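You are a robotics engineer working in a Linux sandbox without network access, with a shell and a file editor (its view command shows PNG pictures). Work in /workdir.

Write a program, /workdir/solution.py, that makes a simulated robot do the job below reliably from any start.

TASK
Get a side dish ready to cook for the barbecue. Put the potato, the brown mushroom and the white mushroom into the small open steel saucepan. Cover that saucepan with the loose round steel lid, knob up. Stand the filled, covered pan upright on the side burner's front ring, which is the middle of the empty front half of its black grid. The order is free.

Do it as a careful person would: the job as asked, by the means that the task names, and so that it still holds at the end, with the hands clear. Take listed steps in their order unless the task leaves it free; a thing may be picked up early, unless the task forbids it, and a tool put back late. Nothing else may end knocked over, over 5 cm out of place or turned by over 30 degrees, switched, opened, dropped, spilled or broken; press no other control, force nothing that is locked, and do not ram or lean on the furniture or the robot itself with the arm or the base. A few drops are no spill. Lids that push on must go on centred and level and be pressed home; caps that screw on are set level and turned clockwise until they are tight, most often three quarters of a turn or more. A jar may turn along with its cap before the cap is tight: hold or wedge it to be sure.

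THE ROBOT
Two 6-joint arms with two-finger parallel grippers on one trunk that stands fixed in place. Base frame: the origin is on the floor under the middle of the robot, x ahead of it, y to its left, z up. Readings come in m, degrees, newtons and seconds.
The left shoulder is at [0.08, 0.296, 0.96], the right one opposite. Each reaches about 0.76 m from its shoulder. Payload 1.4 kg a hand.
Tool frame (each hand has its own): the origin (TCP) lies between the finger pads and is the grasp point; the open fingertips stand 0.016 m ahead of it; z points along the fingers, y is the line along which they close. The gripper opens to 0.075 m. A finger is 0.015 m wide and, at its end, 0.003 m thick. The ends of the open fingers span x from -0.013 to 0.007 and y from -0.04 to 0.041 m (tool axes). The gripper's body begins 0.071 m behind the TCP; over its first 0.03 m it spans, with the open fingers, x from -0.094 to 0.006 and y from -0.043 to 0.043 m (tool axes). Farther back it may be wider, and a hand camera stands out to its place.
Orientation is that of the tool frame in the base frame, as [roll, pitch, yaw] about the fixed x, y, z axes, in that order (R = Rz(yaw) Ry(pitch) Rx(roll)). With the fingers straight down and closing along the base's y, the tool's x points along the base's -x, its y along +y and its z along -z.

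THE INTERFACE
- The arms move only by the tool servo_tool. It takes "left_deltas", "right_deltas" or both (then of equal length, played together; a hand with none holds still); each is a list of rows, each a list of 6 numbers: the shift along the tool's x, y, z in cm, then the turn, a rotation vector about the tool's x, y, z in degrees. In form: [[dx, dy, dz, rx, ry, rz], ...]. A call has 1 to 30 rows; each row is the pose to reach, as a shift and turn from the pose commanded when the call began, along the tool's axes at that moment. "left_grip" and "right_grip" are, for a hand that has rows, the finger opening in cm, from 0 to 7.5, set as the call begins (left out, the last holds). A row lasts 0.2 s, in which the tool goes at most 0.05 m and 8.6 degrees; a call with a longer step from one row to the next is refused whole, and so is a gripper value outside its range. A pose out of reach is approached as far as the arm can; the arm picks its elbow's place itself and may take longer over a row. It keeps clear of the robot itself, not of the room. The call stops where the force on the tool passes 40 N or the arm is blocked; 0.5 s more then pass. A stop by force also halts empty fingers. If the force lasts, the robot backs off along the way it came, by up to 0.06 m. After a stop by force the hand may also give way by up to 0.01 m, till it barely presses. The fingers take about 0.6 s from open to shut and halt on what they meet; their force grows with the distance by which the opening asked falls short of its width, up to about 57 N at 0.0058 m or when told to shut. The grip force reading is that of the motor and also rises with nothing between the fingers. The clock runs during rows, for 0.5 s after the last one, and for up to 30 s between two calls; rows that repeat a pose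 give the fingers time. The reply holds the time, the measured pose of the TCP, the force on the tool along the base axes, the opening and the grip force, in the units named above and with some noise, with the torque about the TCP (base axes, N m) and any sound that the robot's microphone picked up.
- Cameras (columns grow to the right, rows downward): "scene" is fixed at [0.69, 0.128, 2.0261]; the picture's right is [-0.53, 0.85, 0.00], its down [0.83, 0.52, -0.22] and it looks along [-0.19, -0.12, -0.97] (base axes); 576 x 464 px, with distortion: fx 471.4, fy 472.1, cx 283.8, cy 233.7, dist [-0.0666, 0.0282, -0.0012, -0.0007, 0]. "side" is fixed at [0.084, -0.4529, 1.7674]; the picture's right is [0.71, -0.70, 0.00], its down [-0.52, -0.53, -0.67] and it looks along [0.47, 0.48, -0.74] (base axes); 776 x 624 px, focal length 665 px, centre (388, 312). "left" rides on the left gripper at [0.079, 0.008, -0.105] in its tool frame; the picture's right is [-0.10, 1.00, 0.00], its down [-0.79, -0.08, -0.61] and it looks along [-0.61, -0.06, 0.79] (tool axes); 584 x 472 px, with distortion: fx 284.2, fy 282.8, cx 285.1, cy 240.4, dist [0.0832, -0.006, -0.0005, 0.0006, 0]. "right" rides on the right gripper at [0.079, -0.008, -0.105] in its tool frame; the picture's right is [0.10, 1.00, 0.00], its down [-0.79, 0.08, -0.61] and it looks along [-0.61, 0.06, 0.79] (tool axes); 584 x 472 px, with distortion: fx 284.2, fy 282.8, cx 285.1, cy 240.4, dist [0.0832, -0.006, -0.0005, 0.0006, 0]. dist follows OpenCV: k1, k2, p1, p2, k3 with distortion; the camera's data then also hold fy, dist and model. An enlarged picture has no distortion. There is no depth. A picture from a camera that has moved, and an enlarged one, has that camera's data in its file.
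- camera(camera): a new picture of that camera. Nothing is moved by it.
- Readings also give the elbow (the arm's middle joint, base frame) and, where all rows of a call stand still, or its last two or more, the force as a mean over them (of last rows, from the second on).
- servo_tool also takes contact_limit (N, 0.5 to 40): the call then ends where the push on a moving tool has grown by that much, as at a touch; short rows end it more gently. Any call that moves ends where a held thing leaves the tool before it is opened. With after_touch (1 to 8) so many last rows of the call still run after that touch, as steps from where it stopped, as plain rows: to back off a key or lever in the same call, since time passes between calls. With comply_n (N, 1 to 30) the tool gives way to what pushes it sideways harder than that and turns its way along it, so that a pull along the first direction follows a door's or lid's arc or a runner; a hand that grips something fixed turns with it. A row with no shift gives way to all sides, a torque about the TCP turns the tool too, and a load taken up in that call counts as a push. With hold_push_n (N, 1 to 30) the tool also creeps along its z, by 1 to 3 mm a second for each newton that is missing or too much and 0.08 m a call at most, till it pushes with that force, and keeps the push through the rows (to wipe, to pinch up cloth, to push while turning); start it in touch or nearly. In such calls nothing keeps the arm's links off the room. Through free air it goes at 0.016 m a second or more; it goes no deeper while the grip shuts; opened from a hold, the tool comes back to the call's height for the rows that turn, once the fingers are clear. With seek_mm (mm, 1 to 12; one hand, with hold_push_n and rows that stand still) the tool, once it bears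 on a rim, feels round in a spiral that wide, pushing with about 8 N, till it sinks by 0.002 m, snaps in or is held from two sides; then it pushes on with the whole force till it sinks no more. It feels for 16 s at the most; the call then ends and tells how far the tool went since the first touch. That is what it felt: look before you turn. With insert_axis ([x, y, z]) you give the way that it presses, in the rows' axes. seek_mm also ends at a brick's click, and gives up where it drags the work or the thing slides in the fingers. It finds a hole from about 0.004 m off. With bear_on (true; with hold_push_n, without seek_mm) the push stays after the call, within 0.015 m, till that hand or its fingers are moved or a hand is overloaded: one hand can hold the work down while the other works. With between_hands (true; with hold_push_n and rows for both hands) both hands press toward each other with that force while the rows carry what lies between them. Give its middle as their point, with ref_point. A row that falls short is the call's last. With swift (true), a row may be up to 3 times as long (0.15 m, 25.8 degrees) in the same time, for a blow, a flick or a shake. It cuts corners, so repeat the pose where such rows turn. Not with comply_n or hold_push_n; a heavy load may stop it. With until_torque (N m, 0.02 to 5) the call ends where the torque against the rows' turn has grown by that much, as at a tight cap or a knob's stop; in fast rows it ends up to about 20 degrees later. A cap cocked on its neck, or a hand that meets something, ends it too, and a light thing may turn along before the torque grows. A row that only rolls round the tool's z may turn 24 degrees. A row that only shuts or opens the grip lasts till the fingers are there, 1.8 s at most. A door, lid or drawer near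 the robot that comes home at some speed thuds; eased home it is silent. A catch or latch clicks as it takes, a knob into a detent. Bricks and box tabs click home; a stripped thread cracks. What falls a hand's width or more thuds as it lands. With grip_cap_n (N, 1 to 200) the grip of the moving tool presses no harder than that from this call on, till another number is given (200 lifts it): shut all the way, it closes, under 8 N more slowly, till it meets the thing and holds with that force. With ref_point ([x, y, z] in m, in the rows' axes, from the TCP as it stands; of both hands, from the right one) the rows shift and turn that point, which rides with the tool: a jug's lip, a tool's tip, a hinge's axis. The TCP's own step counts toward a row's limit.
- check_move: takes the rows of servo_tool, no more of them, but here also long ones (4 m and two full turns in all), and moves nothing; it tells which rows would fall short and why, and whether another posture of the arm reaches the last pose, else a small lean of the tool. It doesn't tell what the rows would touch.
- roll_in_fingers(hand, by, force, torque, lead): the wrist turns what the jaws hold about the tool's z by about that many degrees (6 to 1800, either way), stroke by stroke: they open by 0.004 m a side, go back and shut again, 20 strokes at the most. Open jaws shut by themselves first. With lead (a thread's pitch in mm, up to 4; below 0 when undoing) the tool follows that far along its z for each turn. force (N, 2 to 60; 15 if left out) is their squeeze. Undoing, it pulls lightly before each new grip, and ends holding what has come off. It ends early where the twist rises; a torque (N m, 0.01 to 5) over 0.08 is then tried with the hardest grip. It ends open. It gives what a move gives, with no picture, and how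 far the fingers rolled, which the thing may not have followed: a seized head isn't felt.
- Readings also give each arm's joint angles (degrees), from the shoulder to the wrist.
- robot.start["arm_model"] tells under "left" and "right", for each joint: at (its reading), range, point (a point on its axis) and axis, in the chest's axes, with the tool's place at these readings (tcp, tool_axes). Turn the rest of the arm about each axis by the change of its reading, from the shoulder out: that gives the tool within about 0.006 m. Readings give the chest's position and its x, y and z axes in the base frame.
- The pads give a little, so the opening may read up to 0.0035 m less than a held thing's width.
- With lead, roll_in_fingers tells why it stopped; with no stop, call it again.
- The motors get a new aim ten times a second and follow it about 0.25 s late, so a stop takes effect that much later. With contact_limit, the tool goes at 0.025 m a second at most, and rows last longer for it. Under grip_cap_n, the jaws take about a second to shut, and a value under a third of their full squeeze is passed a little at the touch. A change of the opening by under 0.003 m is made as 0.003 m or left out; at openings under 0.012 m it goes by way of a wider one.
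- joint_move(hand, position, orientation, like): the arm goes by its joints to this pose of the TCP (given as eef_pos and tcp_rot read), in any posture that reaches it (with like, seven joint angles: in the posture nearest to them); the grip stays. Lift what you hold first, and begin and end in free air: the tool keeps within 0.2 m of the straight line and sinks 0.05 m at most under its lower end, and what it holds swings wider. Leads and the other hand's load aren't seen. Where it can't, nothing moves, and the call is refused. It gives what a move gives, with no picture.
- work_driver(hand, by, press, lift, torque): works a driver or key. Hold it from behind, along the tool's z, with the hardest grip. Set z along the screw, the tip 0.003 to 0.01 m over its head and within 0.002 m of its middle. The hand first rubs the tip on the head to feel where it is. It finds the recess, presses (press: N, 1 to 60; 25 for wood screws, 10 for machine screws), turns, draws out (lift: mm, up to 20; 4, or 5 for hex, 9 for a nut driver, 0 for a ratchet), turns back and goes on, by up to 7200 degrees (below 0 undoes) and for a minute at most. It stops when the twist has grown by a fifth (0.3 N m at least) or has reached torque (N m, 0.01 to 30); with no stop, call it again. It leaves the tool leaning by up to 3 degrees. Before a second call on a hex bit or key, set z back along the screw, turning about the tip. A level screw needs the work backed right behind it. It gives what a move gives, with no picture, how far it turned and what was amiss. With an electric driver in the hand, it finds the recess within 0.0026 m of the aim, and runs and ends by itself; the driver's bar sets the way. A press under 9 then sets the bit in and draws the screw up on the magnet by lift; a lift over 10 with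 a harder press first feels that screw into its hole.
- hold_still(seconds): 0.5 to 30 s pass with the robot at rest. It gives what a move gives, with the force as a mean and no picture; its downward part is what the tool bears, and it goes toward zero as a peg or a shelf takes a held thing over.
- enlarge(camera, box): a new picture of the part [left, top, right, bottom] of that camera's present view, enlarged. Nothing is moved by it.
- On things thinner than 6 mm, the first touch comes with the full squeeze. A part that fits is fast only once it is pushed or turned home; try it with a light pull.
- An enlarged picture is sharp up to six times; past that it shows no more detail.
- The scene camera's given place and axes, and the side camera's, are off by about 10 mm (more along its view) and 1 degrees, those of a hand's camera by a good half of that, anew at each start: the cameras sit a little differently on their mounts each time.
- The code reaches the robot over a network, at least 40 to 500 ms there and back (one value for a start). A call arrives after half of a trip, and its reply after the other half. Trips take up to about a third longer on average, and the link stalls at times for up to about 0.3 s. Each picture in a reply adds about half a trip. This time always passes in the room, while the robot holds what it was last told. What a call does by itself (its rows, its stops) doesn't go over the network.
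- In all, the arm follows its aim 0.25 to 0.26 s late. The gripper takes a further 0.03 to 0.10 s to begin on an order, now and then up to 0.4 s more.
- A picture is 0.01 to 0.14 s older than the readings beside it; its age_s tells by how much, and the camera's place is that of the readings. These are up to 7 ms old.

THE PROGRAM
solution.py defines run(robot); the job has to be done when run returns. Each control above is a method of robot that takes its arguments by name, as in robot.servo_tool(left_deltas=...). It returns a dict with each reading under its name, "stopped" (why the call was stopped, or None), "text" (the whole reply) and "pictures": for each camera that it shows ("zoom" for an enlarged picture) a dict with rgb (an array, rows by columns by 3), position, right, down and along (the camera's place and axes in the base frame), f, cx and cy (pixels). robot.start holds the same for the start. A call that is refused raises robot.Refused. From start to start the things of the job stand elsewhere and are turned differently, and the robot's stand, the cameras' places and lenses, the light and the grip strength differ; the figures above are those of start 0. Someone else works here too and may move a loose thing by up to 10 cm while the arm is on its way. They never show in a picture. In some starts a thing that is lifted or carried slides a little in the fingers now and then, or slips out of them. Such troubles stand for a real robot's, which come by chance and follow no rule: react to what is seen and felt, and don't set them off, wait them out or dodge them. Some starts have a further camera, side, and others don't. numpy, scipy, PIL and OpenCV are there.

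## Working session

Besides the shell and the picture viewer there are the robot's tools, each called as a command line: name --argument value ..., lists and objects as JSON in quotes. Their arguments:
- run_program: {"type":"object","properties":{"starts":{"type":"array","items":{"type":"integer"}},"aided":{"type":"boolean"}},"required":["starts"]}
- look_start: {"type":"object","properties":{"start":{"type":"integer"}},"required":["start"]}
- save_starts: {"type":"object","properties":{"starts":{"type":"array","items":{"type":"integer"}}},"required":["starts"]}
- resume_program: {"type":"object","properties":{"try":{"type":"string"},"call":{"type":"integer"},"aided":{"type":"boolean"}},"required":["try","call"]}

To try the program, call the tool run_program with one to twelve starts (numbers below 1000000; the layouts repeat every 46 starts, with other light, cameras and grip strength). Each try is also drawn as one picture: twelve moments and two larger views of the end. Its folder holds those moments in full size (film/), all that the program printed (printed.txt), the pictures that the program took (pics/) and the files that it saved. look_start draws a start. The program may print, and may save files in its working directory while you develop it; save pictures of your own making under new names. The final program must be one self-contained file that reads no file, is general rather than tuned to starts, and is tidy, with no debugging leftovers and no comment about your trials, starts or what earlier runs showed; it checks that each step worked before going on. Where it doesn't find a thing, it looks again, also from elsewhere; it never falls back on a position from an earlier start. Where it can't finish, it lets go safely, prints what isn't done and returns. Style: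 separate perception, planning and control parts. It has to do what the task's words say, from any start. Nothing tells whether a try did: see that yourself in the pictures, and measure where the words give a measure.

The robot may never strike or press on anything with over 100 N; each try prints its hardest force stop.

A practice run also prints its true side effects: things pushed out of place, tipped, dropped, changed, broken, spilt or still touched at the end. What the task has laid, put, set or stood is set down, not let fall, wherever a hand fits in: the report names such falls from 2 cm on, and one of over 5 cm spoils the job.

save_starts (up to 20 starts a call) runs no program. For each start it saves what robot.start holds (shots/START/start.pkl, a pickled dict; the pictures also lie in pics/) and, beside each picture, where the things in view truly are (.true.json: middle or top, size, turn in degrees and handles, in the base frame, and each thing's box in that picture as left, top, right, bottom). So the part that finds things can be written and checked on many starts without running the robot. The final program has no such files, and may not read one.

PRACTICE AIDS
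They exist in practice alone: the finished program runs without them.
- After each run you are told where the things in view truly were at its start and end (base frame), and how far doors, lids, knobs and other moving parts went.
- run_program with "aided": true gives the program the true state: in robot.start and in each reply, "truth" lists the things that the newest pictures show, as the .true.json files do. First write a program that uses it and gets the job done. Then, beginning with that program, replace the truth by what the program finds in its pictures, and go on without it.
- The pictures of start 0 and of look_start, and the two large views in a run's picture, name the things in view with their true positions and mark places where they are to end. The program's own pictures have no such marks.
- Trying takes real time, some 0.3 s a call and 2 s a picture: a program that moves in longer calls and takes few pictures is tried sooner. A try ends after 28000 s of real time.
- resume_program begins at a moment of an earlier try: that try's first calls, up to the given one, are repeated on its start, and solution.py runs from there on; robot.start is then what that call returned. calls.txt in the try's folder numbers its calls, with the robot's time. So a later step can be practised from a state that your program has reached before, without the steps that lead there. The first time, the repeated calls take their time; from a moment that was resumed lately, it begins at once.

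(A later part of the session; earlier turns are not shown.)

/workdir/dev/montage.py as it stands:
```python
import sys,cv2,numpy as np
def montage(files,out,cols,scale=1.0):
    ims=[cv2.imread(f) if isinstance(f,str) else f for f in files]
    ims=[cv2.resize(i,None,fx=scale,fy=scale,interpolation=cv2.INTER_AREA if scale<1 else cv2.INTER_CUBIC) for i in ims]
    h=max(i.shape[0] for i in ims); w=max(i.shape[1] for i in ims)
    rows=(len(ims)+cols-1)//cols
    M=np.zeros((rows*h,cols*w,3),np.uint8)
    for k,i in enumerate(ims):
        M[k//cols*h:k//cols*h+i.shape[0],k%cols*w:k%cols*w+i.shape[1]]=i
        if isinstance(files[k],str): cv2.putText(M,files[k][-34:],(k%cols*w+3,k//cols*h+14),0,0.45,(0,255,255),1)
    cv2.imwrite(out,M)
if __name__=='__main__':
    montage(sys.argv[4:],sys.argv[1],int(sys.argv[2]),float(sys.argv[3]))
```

View /tmp/m1.png

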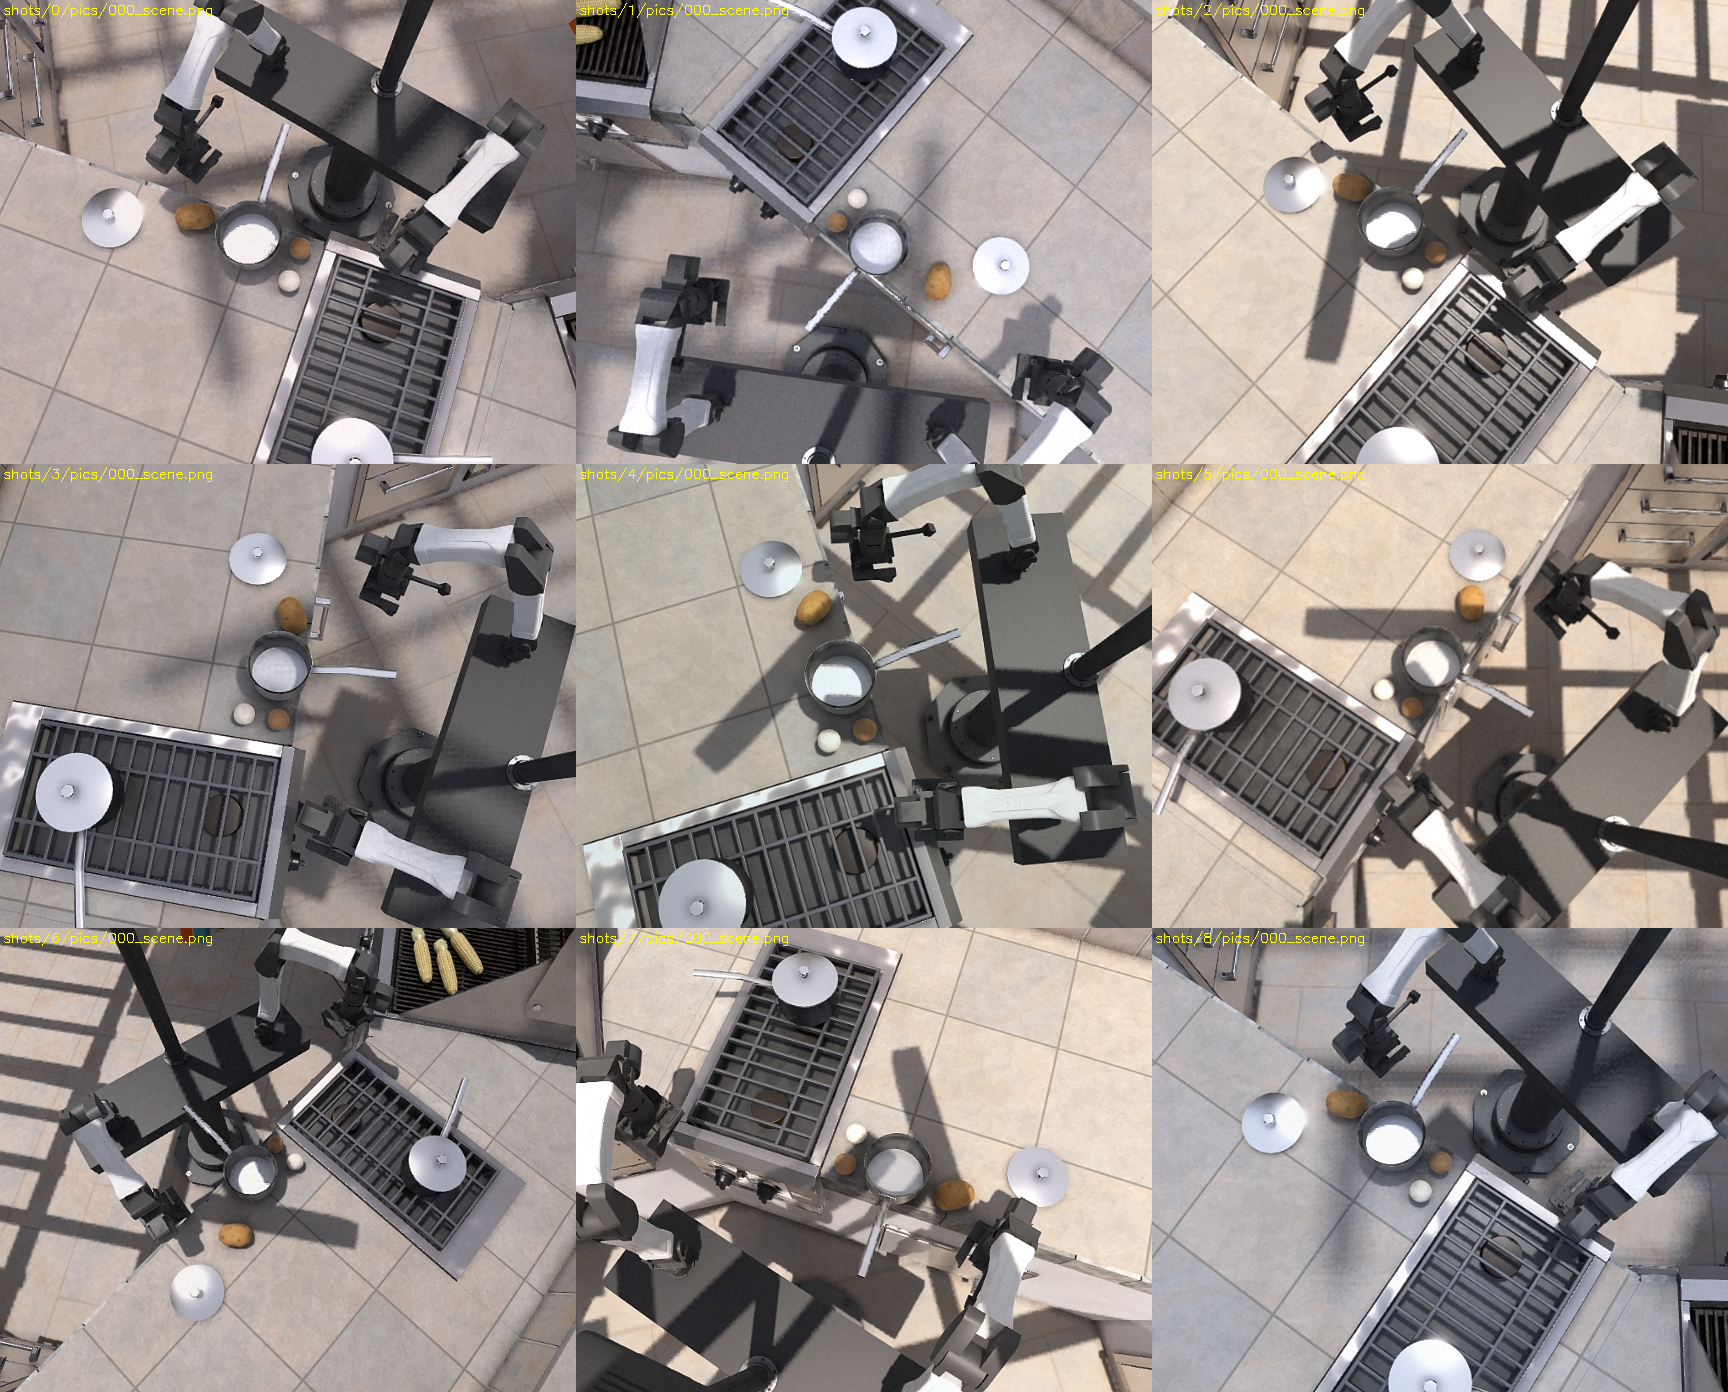

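```bash
cd /workdir; python3 dev/montage.py /tmp/m1.png 3 0.8 shots/{1,3,6,11,15,27}/pics/000_side.png
```

```text
(no output)
```

View /tmp/m1.png

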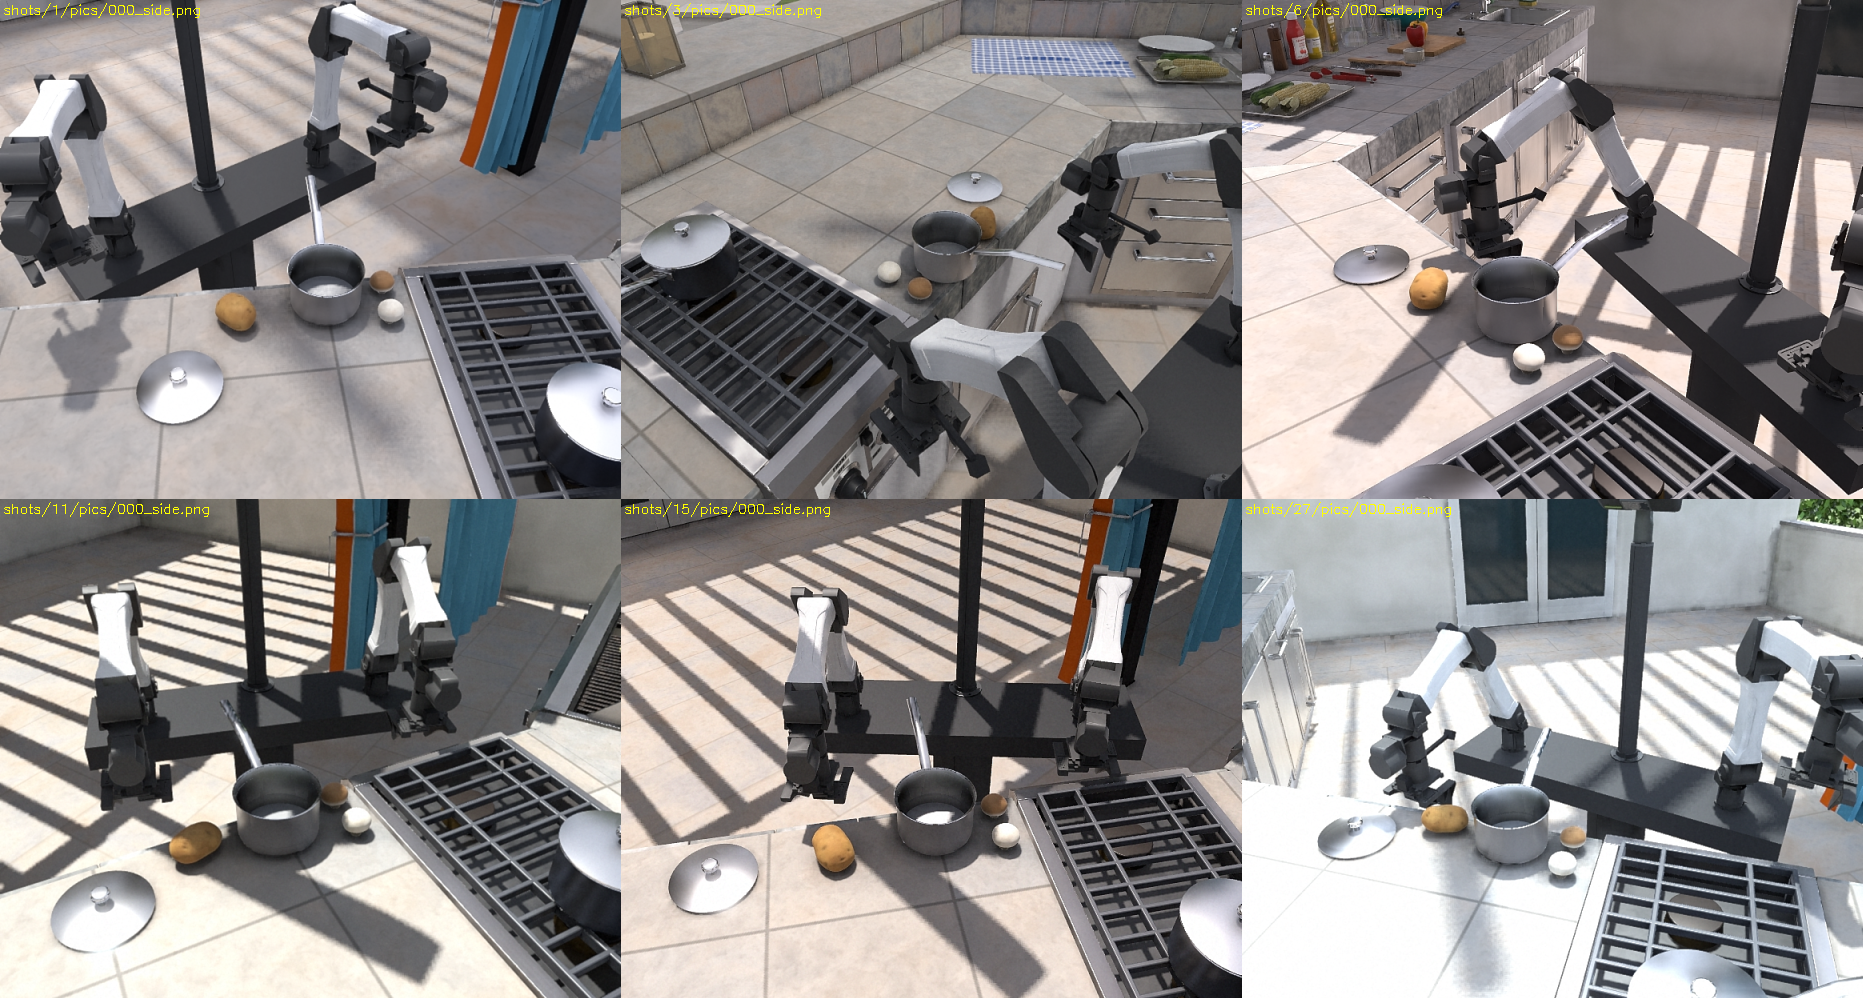

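```bash
cd /workdir; cat > dev/kin0.py <<'E'
import pickle,numpy as np
from scipy.spatial.transform import Rotation as Rot
np.set_printoptions(precision=4,suppress=True,linewidth=160)
for s in [0,1,6]:
  d=pickle.load(open(f'shots/{s}/start.pkl','rb'))
  for side in ['left','right']:
    m=d['arm_model'][side]
    P=np.array(m['point']);A=np.array(m['axis']);at=np.array(m['at'])
    # bring to the reference posture
    ref=np.array([0,0,0,90,90,90,0.])
    R=np.eye(3);t=np.zeros(3);pts=[];ax=[]
    for i in range(7):
        if not A[i].any(): continue
        p=R@P[i]+t;a=R@A[i];a/=np.linalg.norm(a)
        pts.append(p);ax.append(a)
        Q=Rot.from_rotvec(a*np.radians(ref[i]-at[i])).as_matrix()
        R=Q@R;t=Q@(t-p)+p
    print(s,side,np.array(pts).ravel(),'\n   ',np.array(ax).ravel().round(3),'\n   ',R@m['tcp']+t,(R@np.array(m['tool_axes']).T).ravel().round(3))
E
python3 dev/kin0.py
```

```text
0 left [ 0.06    0.3    -0.0409  0.08    0.3     0.      0.08    0.3     0.264   0.325   0.2999  0.324   0.3645  0.3     0.2499  0.325   0.3     0.2147] 
    [ 0.  0. -1.  0.  1.  0.  0.  1. -0.  0.  1. -0.  1.  0. -0.  0. -0.  1.] 
    [0.2809 0.3    0.0837] [-1. -0. -0. -0.  1.  0.  0.  0. -1.]
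0 right [ 0.06   -0.3    -0.0409  0.08   -0.3     0.      0.0799 -0.2999  0.264   0.325  -0.2999  0.324   0.3645 -0.2999  0.25    0.325  -0.3     0.2148] 
    [ 0.  0.  1.  0.  1.  0.  0.  1. -0.  0.  1.  0. -1.  0. -0.  0.  0. -1.] 
    [ 0.281  -0.2999  0.0837] [-1. -0.  0. -0.  1.  0. -0.  0. -1.]
1 left [ 0.06    0.3    -0.0409  0.08    0.3     0.      0.08    0.3     0.264   0.3251  0.3     0.324   0.3645  0.3     0.2499  0.325   0.3     0.2147] 
    [ 0.  0. -1.  0.  1.  0.  0.  1.  0.  0.  1.  0.  1. -0. -0.  0.  0.  1.] 
    [0.281  0.2999 0.0837] [-1.  0. -0.  0.  1. -0.  0. -0. -1.]
1 right [ 0.06   -0.3    -0.0409  0.08   -0.3     0.      0.08   -0.3     0.264   0.325  -0.2999  0.324   0.3645 -0.3     0.25    0.325  -0.3     0.2147] 
    [ 0.  0.  1. -0.  1.  0. -0.  1. -0. -0.  1. -0. -1. -0. -0. -0.  0. -1.] 
    [ 0.281  -0.3     0.0837] [-1.  0. -0. -0.  1.  0. -0.  0. -1.]
6 left [ 0.06    0.3    -0.0409  0.08    0.3     0.      0.08    0.3     0.264   0.325   0.2999  0.324   0.3644  0.3     0.25    0.325   0.2999  0.2147] 
    [ 0.  0. -1.  0.  1.  0.  0.  1. -0.  0.  1.  0.  1. -0.  0. -0. -0.  1.] 
    [0.281  0.3    0.0837] [-1.  0.  0.  0.  1.  0.  0.  0. -1.]
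6 right [ 0.06   -0.3    -0.0409  0.08   -0.2999  0.      0.0799 -0.3     0.264   0.325  -0.3     0.324   0.3645 -0.2999  0.25    0.3249 -0.3     0.2147] 
    [ 0.  0.  1. -0.  1.  0. -0.  1. -0. -0.  1.  0. -1. -0.  0. -0.  0. -1.] 
    [ 0.281  -0.3     0.0837] [-1. -0. -0.  0.  1.  0.  0.  0. -1.]
```

```bash
cd /workdir; cat > dev/lib.py <<'E'
import pickle,numpy as np,cv2
from scipy.spatial.transform import Rotation as Rot
np.set_printoptions(precision=4,suppress=True,linewidth=160)
def rz(a): return Rot.from_euler('z',a,degrees=True).as_matrix()
def ry(a): return Rot.from_euler('y',a,degrees=True).as_matrix()
def rx(a): return Rot.from_euler('x',a,degrees=True).as_matrix()
DOWN=np.diag([-1.,1,-1])
def ori(az,tilt,roll=0,side=0):
    return rz(az)@ry(-tilt)@rx(side)@DOWN@rz(roll)
BASE={'left':np.array([.06,.3,.96]),'right':np.array([.06,-.3,.96])}
def ik(hand,p,R):
    """vectorised; returns q (...,6) and stretch"""
    W=p-R@np.array([.044,0,.1662])-BASE[hand]
    a=np.arctan2(W[...,1],W[...,0]); c,s=np.cos(a),np.sin(a)
    def loc(v): return c*v[...,0]+s*v[...,1], -s*v[...,0]+c*v[...,1], v[...,2]
    zx,zy,zz=loc(R[...,2]); xx,xy,xz=loc(R[...,0]); yx,yy,yz=loc(R[...,1])
    phi=np.arctan2(zx,zz)%(2*np.pi); q5=np.arcsin(np.clip(zy,-1,1))
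    r=np.hypot(W[...,0],W[...,1])-.02-.074*np.sin(phi); h=W[...,2]-.074*np.cos(phi)
    d=np.hypot(r,h); L1,L2=.264,np.hypot(.245,.06)
    e=np.arccos(np.clip((d*d-L1*L1-L2*L2)/(2*L1*L2),-1,1))
    q2=np.arctan2(r,h)-np.arctan2(L2*np.sin(e),L1+L2*np.cos(e)); q3=e+np.arctan2(.06,.245)
    q4=phi-q2-q3
    q6=np.arctan2(-xy,yy)
    return np.degrees(np.stack([a,q2,q3,q4,q5,q6],-1)),d
class Bot:
    def __init__(s,robot):
        s.r=robot; s.last=dict(robot.start); s.log=[('start',{},robot.start)]
    def call(s,name,**k):
        o=getattr(s.r,name)(**k); s.log.append((name,k,o))
        for a,b in o.items(): s.last[a]=b
        if o.get('stopped'): print('STOP',name,o['stopped'])
        return o
    def pose(s,h): return np.array(s.last[h+'_eef_pos']),Rot.from_euler('xyz',s.last[h+'_tcp_rot'],degrees=True).as_matrix()
    def rows(s,h,p,R,step=.03,ang=6):
        p0,R0=s.pose(h); d=R0.T@(np.array(p)-p0); w=Rot.from_matrix(R0.T@R).as_rotvec(degrees=True)
        n=int(min(30,max(1,np.ceil(np.linalg.norm(d)/step),np.ceil(np.linalg.norm(w)/ang))))
        return [list(np.r_[d*100,w]*(i+1)/n) for i in range(n)]
    def move(s,h,p,R=None,grip=None,step=.03,ang=6,hold=0,**k):
        if R is None: R=s.pose(h)[1]
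        rows=s.rows(h,p,R,step,ang); rows+= [rows[-1]]*min(hold,30-len(rows))
        k[h+'_deltas']=[[float(x) for x in r] for r in rows]
        if grip is not None: k[h+'_grip']=grip
        o=s.call('servo_tool',**k); p1,R1=s.pose(h)
        print(h,'t',o['clock'],'err mm',((p1-p)*1000).round(1),'deg',Rot.from_matrix(R1@R.T).as_rotvec(degrees=True).round(1),'F',o[h+'_ft_force'],'w',o[h+'_gripper_width'],list(o.get('pictures',{})))
        return o
    def save(s,name='log.pkl'): pickle.dump(s.log,open(name,'wb'))
def project(c,P):
    P=np.asarray(P,float)-c['position']; x=P@c['right'];y=P@c['down'];z=P@c['along']; x=x/z;y=y/z
    if 'dist' in c and c['dist'] is not None:
        k1,k2,p1,p2,k3=c['dist']; r2=x*x+y*y; g=1+k1*r2+k2*r2*r2+k3*r2**3
        x,y=x*g+2*p1*x*y+p2*(r2+2*x*x),y*g+p1*(r2+2*y*y)+2*p2*x*y
    return np.stack([c['cx']+c['f']*x,c['cy']+c.get('fy',c['f'])*y],-1)
def zoom(b,cam,P,half):
    c=b.r.start['pictures'][cam]; u=project(c,P); d=(np.array(P)-c['position'])@c['along']; h=half*c['f']/d
    H,W=c['rgb'].shape[:2]
    box=[int(max(0,u[0]-h)),int(max(0,u[1]-h)),int(min(W,u[0]+h)),int(min(H,u[1]+h))]
    return b.call('enlarge',camera=cam,box=box)
E
cat > solution.py <<'E'
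import sys,os
sys.path.insert(0,'/workdir/dev')
from lib import *
def run(robot):
    print(os.getcwd(), [m for m in dir(robot) if not m.startswith('_')])
    b=Bot(robot)
    T={t['name']:t for t in robot.start['truth']}
    try:
        for h in ['left','right']:
            p,R=b.pose(h); b.move(h,p+[0,0,.2]); print(ik(h,*b.pose(h)),b.last[h+'_joint angles'])
        print(b.last['text'])
        for cam in ['side','scene']:
            o=zoom(b,cam,T['small saucepan']['centre'],.19); print({k:(v if k!='rgb' else v.shape) for k,v in o['pictures']['zoom'].items()})
            zoom(b,cam,T['small saucepan lid']['centre'],.09)
        print(o['text'])
        # gripper seen from the side camera
        for roll in [0,90,-90]:
            P=np.array([.42,-.2,1.15]); R=ori(15,20,roll)
            b.move('right',P,R,hold=2); b.move('right',P,R);b.move('right',P,R); print(ik('right',*b.pose('right')),b.last['right_joint angles'])
            for cam in ['side','scene']: zoom(b,cam,P+[0,0,.1],.2)
            b.call('camera',camera='right')
        P=np.array([.62,-.33,1.1]); R=ori(0,40,0)
        b.move('right',P,R,hold=2); b.move('right',P,R)
        b.call('camera',camera='right')
        print(b.call('check_move',right_deltas=[[0,0,20,0,0,0]])['text'])
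    finally: b.save()
E
```

```text
(no output)
```

run_program --starts '[15]' --aided true

```text
start 15: the program ran to its end; ended at 27 s after 28 calls; force stops 0; side effects: none; picture: runs/003_start15/film.png
truly, at the start (base frame, m): mushroom middle [0.488, 0.047, 0.942], turned -45.0 degrees; small saucepan middle [0.441, -0.084, 0.986], turned -167.0 degrees; mushroom middle [0.566, 0.065, 0.942], turned -45.0 degrees; potato middle [0.606, -0.243, 0.946], turned -145.0 degrees; small saucepan lid middle [0.66, -0.44, 0.939], turned -148.0 degrees; front ring top [0.528, 0.297, 0.948], turned -77.0 degrees; side burner igniter button middle [0.355, 0.283, 0.828], slid to -0.0 (shut 0.0, open 0.005); rear ring knob middle [0.355, 0.219, 0.766], turned to 0.0 degrees (shut 0.0, open 180.0); front ring knob middle [0.327, 0.34, 0.761], turned to 0.0 degrees (shut 0.0, open 180.0); side burner drip tray middle [0.533, 0.309, 0.65], slid to 0.0 (shut 0.0, open 0.36); pan support middle [0.696, 0.346, 0.911], turned -77.0 degrees
truly, at the end (base frame, m): mushroom middle [0.488, 0.047, 0.942], turned -45.0 degrees; small saucepan middle [0.441, -0.084, 0.986], turned -167.0 degrees; mushroom middle [0.566, 0.065, 0.942], turned -45.0 degrees; potato middle [0.606, -0.243, 0.946], turned -145.0 degrees; small saucepan lid middle [0.66, -0.44, 0.939], turned -148.0 degrees; front ring top [0.528, 0.297, 0.948], turned -77.0 degrees; side burner igniter button middle [0.355, 0.283, 0.828], slid to -0.0 (shut 0.0, open 0.005); rear ring knob middle [0.355, 0.219, 0.766], turned to 0.0 degrees (shut 0.0, open 180.0); front ring knob middle [0.327, 0.34, 0.761], turned to 0.0 degrees (shut 0.0, open 180.0); pan support middle [0.696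, 0.346, 0.911], turned -77.0 degrees
truly, parts that move: side burner igniter button slides from 0 (shut) to 5 (open) mm: -0 at the start, -0 to -0 on the way, -0 at the end; rear ring knob turns from 0 (shut) to 180 (open) degrees: 0 at the start, 0 to 0 on the way, 0 at the end; front ring knob turns from 0 (shut) to 180 (open) degrees: 0 at the start, 0 to 0 on the way, 0 at the end; side burner drip tray slides from 0 (shut) to 360 (open) mm: 0 at the start, 0 to 0 on the way, 0 at the end
grip_force: 0.0
right_joint angles: [0.3, 24.9, 0.0, 67.5, 87.8, 89.7, -0.3]
right_elbow: [0.191, -0.2991, 1.1989]
right hand out of reach, approached as far as the arm can: row 5 (row 5: joint 4 at its end (1 is at the shoulder); short by 0.019 m and 0.0 degrees)
right joints allow a turn about the tool's z of: [120.0, -120.0]
chest position: [0.0, 0.0002, 0.96]
chest axes: [[1.0, 0.0, 0.0], [0.0, 1.0, 0.0], [0.0, 0.0, 1.0]]
{'position': array([ 1.2952, -0.0437,  1.7351]), 'right': array([-0.0355,  0.9994,  0.    ]), 'down': array([ 0.6273,  0.0223, -0.7785]), 'along': array([-0.778 , -0.0276, -0.6276]), 'f': 1860.1, 'cx': 405.5, 'cy': 237.1, 'age_s': 0.045, 'rgb': (624, 776, 3)}
{'position': array([0.67  , 0.0259, 2.0672]), 'right': array([-0.2526,  0.9676,  0.    ]), 'down': array([ 0.95  ,  0.248 , -0.1898]), 'along': array([-0.1836, -0.0479, -0.9818]), 'f': 1337.2, 'cx': 348.5, 'cy': 279.3, 'age_s': 0.046, 'rgb': (461, 576, 3)}
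2.77 times; it has an f, cx and cy of its own
right t 7.3 err mm [ -25.5  -94.  -140.6] deg [ -2.5  19.8 -13.8] F [-0.7, -0.3, -1.3] w 0.075 []
right t 8.5 err mm [ -23.1  -88.6 -130.7] deg [ -2.1  17.7 -12.8] F [7.5, 1.5, 3.1] w 0.075 []
right t 9.6 err mm [ -22.7  -83.6 -126. ] deg [ -2.   16.8 -12. ] F [0.4, -0.4, -1.9] w 0.075 []
(array([ 2.5176, 23.3474, 65.7538, 87.8018,  0.6153,  0.282 ]), np.float64(0.46403576057060486)) [2.5, 23.3, 0.0, 65.8, 87.8, 89.4, -0.3]
right t 12.7 err mm [ -23.   -78.3 -118.9] deg [-18.1   8.4  71.2] F [-2.5, 0.4, -2.4] w 0.075 []
right t 13.8 err mm [ -22.6  -74.8 -116.7] deg [-17.6   8.2  68.4] F [0.4, -0.3, -1.8] w 0.075 []
right t 15.1 err mm [ -21.9  -68.2 -108.6] deg [-16.5   6.9  62.9] F [1.1, 0.1, -0.8] w 0.075 []
(array([  2.4354,  20.8416,  64.9983,  87.5044,   2.5463, -13.1773]), np.float64(0.4655167314036655)) [2.4, 20.8, 0.0, 65.0, 87.5, 87.4, 13.1]
right t 18.1 err mm [ -22.1  -66.5 -107.5] deg [  24.4   16.1 -110.7] F [-0.5, -0.6, -2.7] w 0.075 []
right t 19.4 err mm [ -20.9  -60.5 -100.7] deg [  23.3   14.6 -102.2] F [6.0, -0.1, 2.9] w 0.075 []
right t 20.7 err mm [-21.3 -57.3 -98.5] deg [ 21.9  14.  -96.7] F [0.2, -1.1, -1.6] w 0.075 []
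(array([ 6.4858, 20.18  , 63.2172, 87.6762,  1.1008, -1.2705]), np.float64(0.46892778475548086)) [6.5, 20.1, 0.0, 63.3, 87.6, 88.9, 1.3]
right t 24.4 err mm [-103.    35.5  -14.2] deg [-0.3 12.8  3.1] F [-1.8, 1.3, -0.1] w 0.075 []
right t 25.5 err mm [-92.3  32.2 -11.4] deg [-0.5 10.9  3.1] F [-5.7, 0.0, -2.6] w 0.075 []
every row is in reach
```

```bash
cd /workdir; ls runs/003_start15 runs/003_start15/pics | head -40; head -30 runs/003_start15/printed.txt; cat runs/003_start15/calls.txt | cut -c1-200 | head -12; python3 -c "
import pickle
L=pickle.load(open('runs/003_start15/log.pkl','rb'))
for i in [7,8]:
    print(L[i][0],L[i][1]); print(L[i][2]['text']); print(L[i][2].keys())
"
```

```text
runs/003_start15:
calls.txt
film
film.png
log.pkl
pics
printed.txt
solution.py

runs/003_start15/pics:
000_left.json
000_left.png
000_right.json
000_right.png
000_scene.json
000_scene.png
000_side.json
000_side.png
003_zoom.json
003_zoom.png
004_zoom.json
004_zoom.png
005_zoom.json
005_zoom.png
007_zoom.json
007_zoom.png
011_zoom.json
011_zoom.png
012_zoom.json
012_zoom.png
014_right.json
014_right.png
018_zoom.json
018_zoom.png
019_zoom.json
019_zoom.png
021_right.json
021_right.png
025_zoom.json
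025_zoom.png
/workdir/runs/003_start15 ['Refused', 'start']
left t 2.0 err mm [ -1.3   0.9 -50. ] deg [-0.1 -0.3 -0. ] F [1.7, -0.3, 2.1] w 0.075 []
(array([-10.7945,   3.8917,  87.9946,  87.6271,  -0.4162,  10.7945]), np.float64(0.4117139010865462)) [10.8, 3.9, 0.0, 88.0, 87.6, 89.6, 10.8]
right t 3.9 err mm [ -2.8  -0.6 -75.4] deg [-0.   0.1 -0. ] F [-4.8, 0.4, -2.7] w 0.075 []
(array([ 0.3023, 24.9317, 67.5479, 87.722 ,  0.299 ,  0.2977]), np.float64(0.4604385642861629)) [0.3, 24.9, 0.0, 67.5, 87.8, 89.7, -0.3]
clock: 3.9
left_eef_pos: [0.2973, 0.2446, 1.0348]
left_tcp_rot: [-179.5, 0.4, 180.0]
left_ft_force: [-1.1, 0.6, 0.0]
left_wrist_torque: [-0.02, 0.01, 0.01]
left_gripper_width: 0.075
left_grip_force: 0.1
left_joint angles: [10.9, 3.9, 0.0, 88.0, 87.7, 89.6, 10.9]
left_elbow: [0.097, 0.2929, 1.2229]
right_eef_pos: [0.3938, -0.2976, 1.0087]
right_tcp_rot: [179.7, -0.2, -179.4]
right_ft_force: [-4.8, 0.4, -2.7]
right_wrist_torque: [0.0, -0.02, -0.02]
right_gripper_width: 0.075
right_grip_force: 0.0
right_joint angles: [0.3, 24.9, 0.0, 67.5, 87.8, 89.7, -0.3]
right_elbow: [0.191, -0.2991, 1.1989]
right hand out of reach, approached as far as the arm can: row 5 (row 5: joint 4 at its end (1 is at the shoulder); short by 0.019 m and 0.0 degrees)
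right joints allow a turn about the tool's z of: [120.0, -120.0]
chest position: [0.0, 0.0002, 0.96]
chest axes: [[1.0, 0.0, 0.0], [0.0, 1.0, 0.0], [0.0, 0.0, 1.0]]
{'position': array([ 1.2952, -0.0437,  1.7351]), 'right': array([-0.0355,  0.9994,  0.    ]), 'down': array([ 0.6273,  0.0223, -0.7785]), 'along': array([-0.778 , -0.0276, -0.6276]), 'f': 1860.1, 'cx': 405.5, 'cy': 237.1, 'age_s': 0.045, 'rgb': (624, 776, 3)}
{'position': array([0.67  , 0.0259, 2.0672]), 'right': array([-0.2526,  0.9676,  0.    ]), 'down': array([ 0.95  ,  0.248 , -0.1898]), 'along': array([-0.1836, -0.0479, -0.9818]), 'f': 1337.2, 'cx': 348.5, 'cy': 279.3, 'age_s': 0.046, 'rgb': (461, 576, 3)}
2.77 times; it has an f, cx and cy of its own
right t 7.3 err mm [ -25.5  -94.  -140.6] deg [ -2.5  19.8 -13.8] F [-0.7, -0.3, -1.3] w 0.075 []
1 2.0 s servo_tool
2 3.9 s servo_tool
3 4.2 s enlarge
4 4.8 s enlarge
5 5.4 s enlarge
6 6.0 s enlarge
7 7.3 s servo_tool
8 8.5 s servo_tool
9 9.6 s servo_tool
10 10.1 s enlarge
11 10.7 s enlarge
12 11.2 s camera
servo_tool {'right_deltas': [[-0.4454535780813707, 1.634321473914022, -2.348044218472092, -0.36553840586078046, -3.3425601285348154, -2.3852157331709463], [-0.8909071561627414, 3.268642947828044, -4.696088436944184, -0.7310768117215609, -6.685120257069631, -4.7704314663418925], [-1.3363607342441124, 4.902964421742066, -7.044132655416277, -1.0966152175823414, -10.027680385604446, -7.155647199512839], [-1.7818143123254828, 6.537285895656088, -9.392176873888369, -1.4621536234431218, -13.370240514139262, -9.540862932683785], [-2.2272678904068535, 8.17160736957011, -11.740221092360462, -1.8276920293039023, -16.71280064267408, -11.926078665854732], [-2.672721468488225, 9.805928843484132, -14.088265310832554, -2.1932304351646827, -20.055360771208893, -14.311294399025678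], [-2.672721468488225, 9.805928843484132, -14.088265310832554, -2.1932304351646827, -20.055360771208893, -14.311294399025678], [-2.672721468488225, 9.805928843484132, -14.088265310832554, -2.1932304351646827, -20.055360771208893, -14.311294399025678]]}
clock: 7.3
left_eef_pos: [0.2973, 0.2446, 1.0348]
left_tcp_rot: [-179.5, 0.4, 179.9]
left_ft_force: [-0.9, 1.1, 0.4]
left_wrist_torque: [0.04, 0.0, -0.01]
left_gripper_width: 0.075
left_grip_force: 0.1
left_joint angles: [10.9, 3.9, 0.0, 88.0, 87.7, 89.6, 10.9]
left_elbow: [0.097, 0.2929, 1.2229]
right_eef_pos: [0.3945, -0.294, 1.0094]
right_tcp_rot: [179.7, 0.1, -179.0]
right_ft_force: [-0.7, -0.3, -1.3]
right_wrist_torque: [-0.01, 0.01, -0.01]
right_gripper_width: 0.075
right_grip_force: 0.1
right_joint angles: [0.9, 24.9, 0.0, 67.3, 87.7, 89.7, -0.1]
right_elbow: [0.1912, -0.298, 1.199]
right hand out of reach, approached as far as the arm can: row 1 (row 1: joint 4 at its end (1 is at the shoulder); short by 0.021 m and 3.0 degrees)
right joints allow a turn about the tool's z of: [120.0, -120.0]
chest position: [0.0, 0.0002, 0.96]
chest axes: [[1.0, 0.0, 0.0], [0.0, 1.0, 0.0], [0.0, 0.0, 1.0]]
dict_keys(['stopped', 'text', 'clock', 'left_eef_pos', 'left_tcp_rot', 'left_ft_force', 'left_wrist_torque', 'left_gripper_width', 'left_grip_force', 'left_joint angles', 'left_elbow', 'right_eef_pos', 'right_tcp_rot', 'right_ft_force', 'right_wrist_torque', 'right_gripper_width', 'right_grip_force', 'right_joint angles', 'right_elbow', 'right hand out of reach, approached as far as the arm can', "right joints allow a turn about the tool's z of", 'chest position', 'chest axes', 'truth', 'pictures'])
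servo_tool {'right_deltas': [[-0.4563665711396398, 1.5712548692396948, -2.3343453566669052, -0.35997328480344676, -3.2939674688970038, -2.3176634911081373], [-0.9127331422792796, 3.1425097384793896, -4.6686907133338105, -0.7199465696068935, -6.5879349377940075, -4.635326982216275], [-1.3690997134189196, 4.713764607719084, -7.003036070000715, -1.0799198544103403, -9.881902406691012, -6.9529904733244114], [-1.8254662845585592, 6.285019476958779, -9.337381426667621, -1.439893139213787, -13.175869875588015, -9.27065396443255], [-2.2818328556981986, 7.856274346198474, -11.671726783334526, -1.7998664240172337, -16.46983734448502, -11.588317455540684], [-2.738199426837839, 9.427529215438168, -14.00607214000143, -2.1598397088206807, -19.763804813382023, -13.905980946648823]]}
clock: 8.5
left_eef_pos: [0.2973, 0.2446, 1.0348]
left_tcp_rot: [-179.5, 0.4, 180.0]
left_ft_force: [-0.1, 0.5, -0.8]
left_wrist_torque: [-0.01, 0.01, -0.03]
left_gripper_width: 0.075
left_grip_force: 0.0
left_joint angles: [10.9, 3.9, 0.0, 88.0, 87.7, 89.6, 10.9]
left_elbow: [0.097, 0.2929, 1.2229]
right_eef_pos: [0.3969, -0.2886, 1.0193]
right_tcp_rot: [179.5, 2.2, -178.0]
right_ft_force: [7.5, 1.5, 3.1]
right_wrist_torque: [-0.04, 0.04, -0.06]
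right_gripper_width: 0.075
right_grip_force: 0.0
right_joint angles: [1.7, 23.8, 0.0, 66.2, 87.7, 89.5, -0.3]
right_elbow: [0.187, -0.2959, 1.201]
right hand out of reach, approached as far as the arm can: row 1 (row 1: joint 4 at its end (1 is at the shoulder); short by 0.019 m and 2.0 degrees)
right joints allow a turn about the tool's z of: [120.0, -120.0]
chest position: [0.0, 0.0002, 0.96]
chest axes: [[1.0, 0.0, 0.0], [0.0, 1.0, 0.0], [0.0, 0.0, 1.0]]
dict_keys(['stopped', 'text', 'clock', 'left_eef_pos', 'left_tcp_rot', 'left_ft_force', 'left_wrist_torque', 'left_gripper_width', 'left_grip_force', 'left_joint angles', 'left_elbow', 'right_eef_pos', 'right_tcp_rot', 'right_ft_force', 'right_wrist_torque', 'right_gripper_width', 'right_grip_force', 'right_joint angles', 'right_elbow', 'right hand out of reach, approached as far as the arm can', "right joints allow a turn about the tool's z of", 'chest position', 'chest axes', 'truth', 'pictures'])
```

```bash
cd /workdir; python3 dev/montage.py /tmp/m1.png 3 0.85 runs/003_start15/pics/{003,004,005,007,011,012}_zoom.png
```

```text
(no output)
```

View /tmp/m1.png

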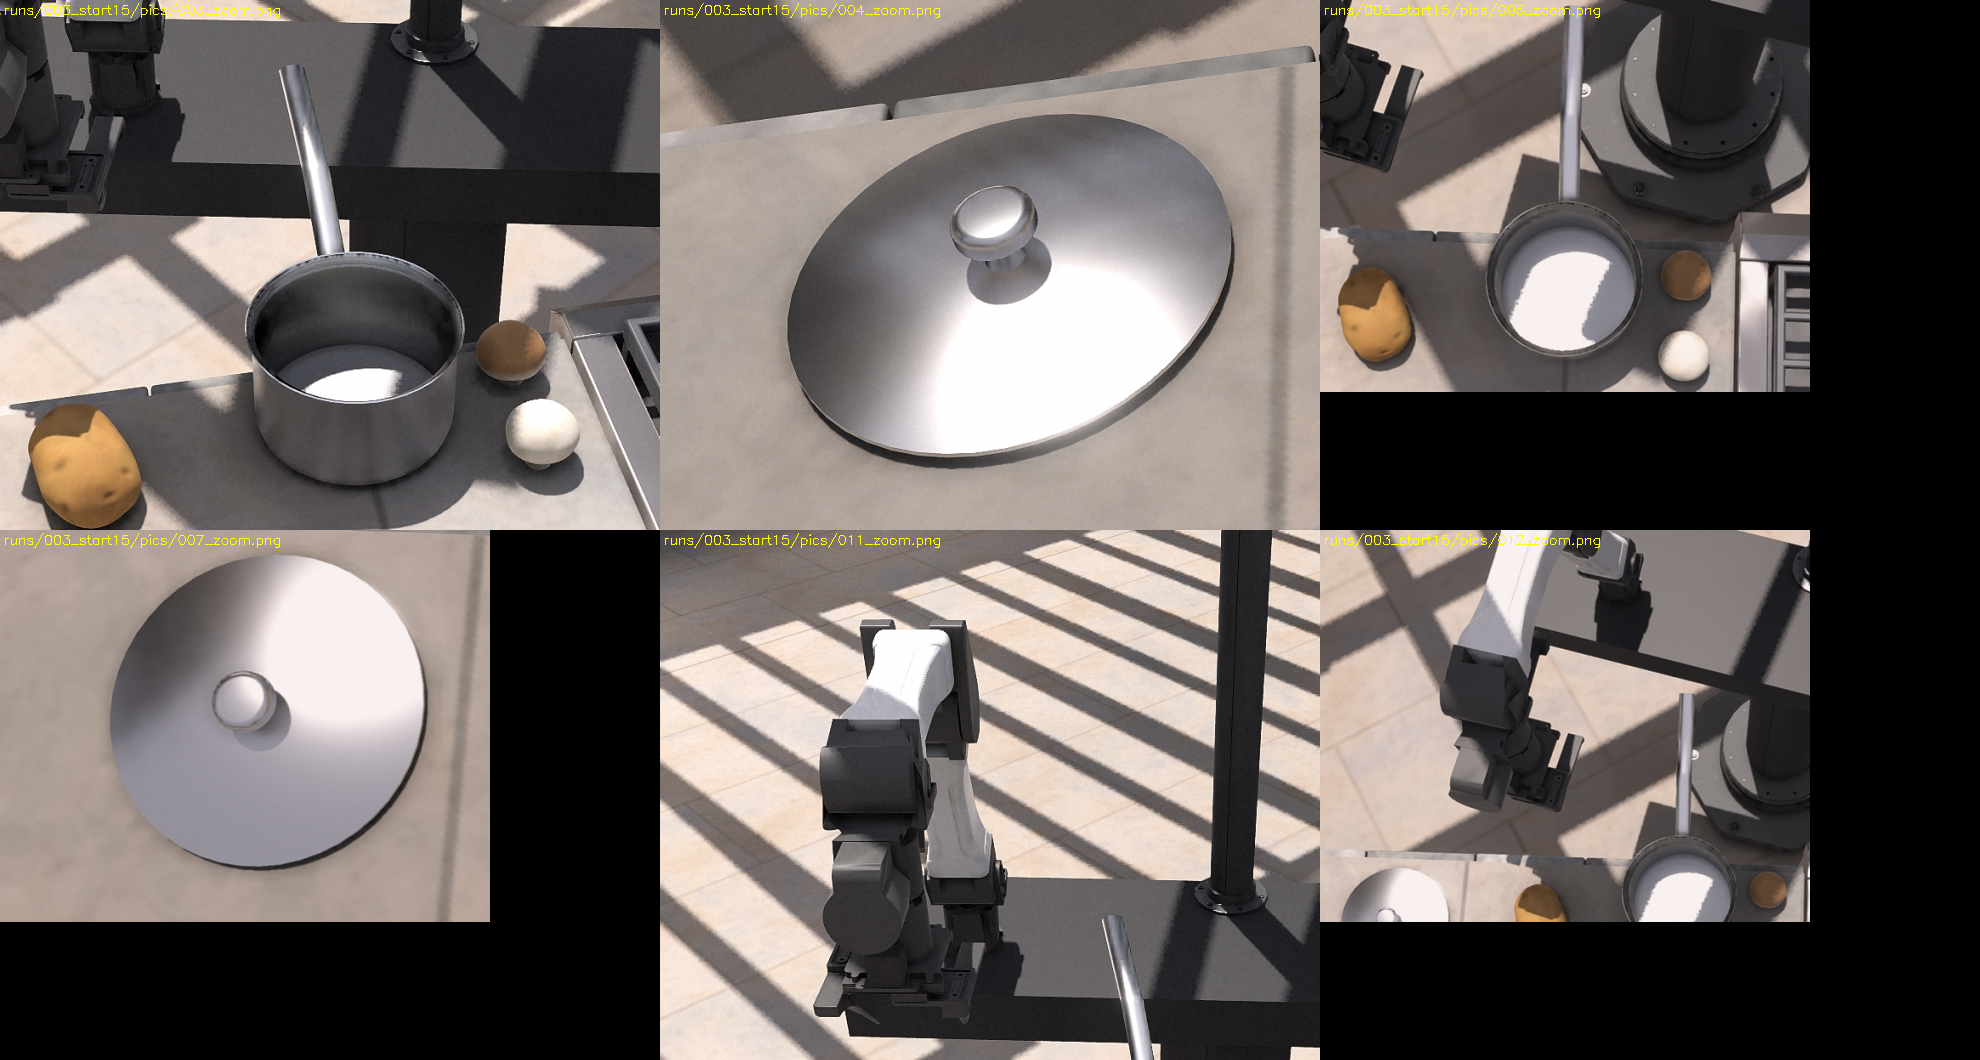

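```bash
cd /workdir; cat >> dev/lib.py <<'E'
def fk(hand,q):
    a,q2,q3,q4,q5,q6=q
    A=rz(a); p=np.array([.02,0,0])+ry(q2)@[0,0,.264]+ry(q2+q3)@[-.06,0,.245]+ry(q2+q3+q4)@[0,0,.074]
    R=A@ry(q2+q3+q4)@rx(-q5)@rz(q6)
    return BASE[hand]+A@p+R@[.044,0,.1662],R
def jrows(b,h,q1,step=.035,ang=7):
    p0,R0=b.pose(h); q0=ik(h,p0,R0)[0]
    for n in range(1,200):
        P=[fk(h,q0+(q1-q0)*i/n) for i in range(n+1)]
        if all(np.linalg.norm(P[i+1][0]-P[i][0])<step and Rot.from_matrix(P[i][1].T@P[i+1][1]).magnitude()<np.radians(ang) for i in range(n)): break
    return P[1:]
def jmove(b,h,p,R,grip=None,settle=1):
    q1,d=ik(h,np.array(p,float),R)
    assert d<.512 and abs(q1[3])<87 and abs(q1[5])<118,(q1,d)
    P=jrows(b,h,q1)
    while P:
        p0,R0=b.pose(h)
        rows=[[float(x) for x in np.r_[R0.T@(a-p0)*100,Rot.from_matrix(R0.T@B).as_rotvec(degrees=True)]] for a,B in P[:30]]; P=P[30:]
        k={h+'_deltas':rows}
        if grip is not None: k[h+'_grip']=grip
        o=b.call('servo_tool',**k)
    p1,R1=b.pose(h)
    print(h,'J t',o['clock'],'q',q1.round(0),'err mm',((p1-p)*1000).round(1),'deg',Rot.from_matrix(R1@R.T).as_rotvec(degrees=True).round(1),'F',o[h+'_ft_force'],[k for k in o if 'reach' in k])
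    for i in range(settle): b.move(h,p,R)
E
python3 - <<'E'
import sys; sys.path.insert(0,'/workdir/dev')
from lib import *
for q in [[10,20,70,60,20,30],[-30,50,40,30,-25,-100]]:
    print(ik('left',*fk('left',q)))
# max reach at given height / tilt / roll
for z in [.95,1.0,1.05,1.1,1.15,1.2]:
  for roll in [0,90,116]:
    out=[]
    for t in range(0,91,10):
        r=np.arange(.2,.85,.002); P=np.stack([r+.06,r*0-.3,r*0+z],-1)
        q,d=ik('right',P,np.broadcast_to(ori(0,t,roll),(len(r),3,3))); ok=(d<.513)&(abs(q[:,3])<86)
        out.append(r[ok].max() if ok.any() else 0)
    print(z,roll,np.array(out))
E
cat > solution.py <<'E'
import sys,os
sys.path.insert(0,'/workdir/dev')
from lib import *
def run(robot):
    b=Bot(robot)
    try:
        for h in ['left','right']:
            p,R=b.pose(h); b.move(h,p+[-.02,0,.1])
        jmove(b,'left',[.3,.45,1.15],ori(30,35))
        for az,tilt,roll in [(0,35,0),(0,90,0),(0,90,90),(0,90,-90),(-45,90,0)]:
            P=np.array([.55,-.25,1.15]); R=ori(az,tilt,roll)
            jmove(b,'right',P,R,settle=2)
            for cam in ['side','scene']: zoom(b,cam,P+R@[0,0,-.08],.15)
        for P,R in [([.62,-.33,1.1],ori(0,50,0)),([.6,-.43,1.03],ori(-10,40,0)),([.52,-.08,1.12],ori(25,45,0)),([.55,-.2,1.2],ori(0,80,0))]:
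            jmove(b,'right',np.array(P),R)
            b.call('camera',camera='right')
    finally: b.save()
E
```

```text
(array([ 10.,  20.,  70.,  60.,  20., -30.]), np.float64(0.45533964023254786))
(array([-30.,  50.,  40.,  30., -25., 100.]), np.float64(0.5027723347965167))
0.95 0 [0.41  0.472 0.518 0.564 0.612 0.656 0.696 0.73  0.756 0.772]
0.95 90 [0.452 0.518 0.564 0.61  0.654 0.694 0.726 0.75  0.766 0.77 ]
0.95 116 [0.472 0.54  0.586 0.632 0.674 0.71  0.74  0.76  0.77  0.77 ]
1.0 0 [0.34  0.428 0.49  0.538 0.586 0.634 0.678 0.716 0.746 0.766]
1.0 90 [0.38  0.478 0.538 0.586 0.632 0.676 0.712 0.742 0.76  0.77 ]
1.0 116 [0.4   0.5   0.56  0.608 0.654 0.694 0.728 0.752 0.766 0.77 ]
1.05 0 [0.    0.342 0.444 0.502 0.554 0.606 0.654 0.696 0.73  0.754]
1.05 90 [0.    0.402 0.5   0.554 0.604 0.652 0.694 0.726 0.75  0.762]
1.05 116 [0.    0.428 0.526 0.578 0.628 0.672 0.71  0.74  0.758 0.766]
1.1 0 [0.    0.    0.346 0.456 0.512 0.57  0.622 0.67  0.708 0.738]
1.1 90 [0.    0.    0.426 0.514 0.568 0.62  0.668 0.706 0.734 0.752]
1.1 116 [0.    0.    0.458 0.54  0.594 0.644 0.686 0.72  0.744 0.756]
1.15 0 [0.    0.    0.    0.348 0.458 0.522 0.582 0.636 0.68  0.716]
1.15 90 [0.    0.    0.    0.446 0.522 0.58  0.634 0.678 0.712 0.734]
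1.15 116 [0.    0.    0.    0.482 0.55  0.606 0.656 0.696 0.724 0.742]
1.2 0 [0.    0.    0.    0.    0.35  0.458 0.528 0.592 0.644 0.686]
1.2 90 [0.    0.    0.    0.    0.458 0.528 0.59  0.642 0.682 0.71 ]
1.2 116 [0.    0.    0.    0.    0.492 0.558 0.616 0.662 0.698 0.72 ]
```

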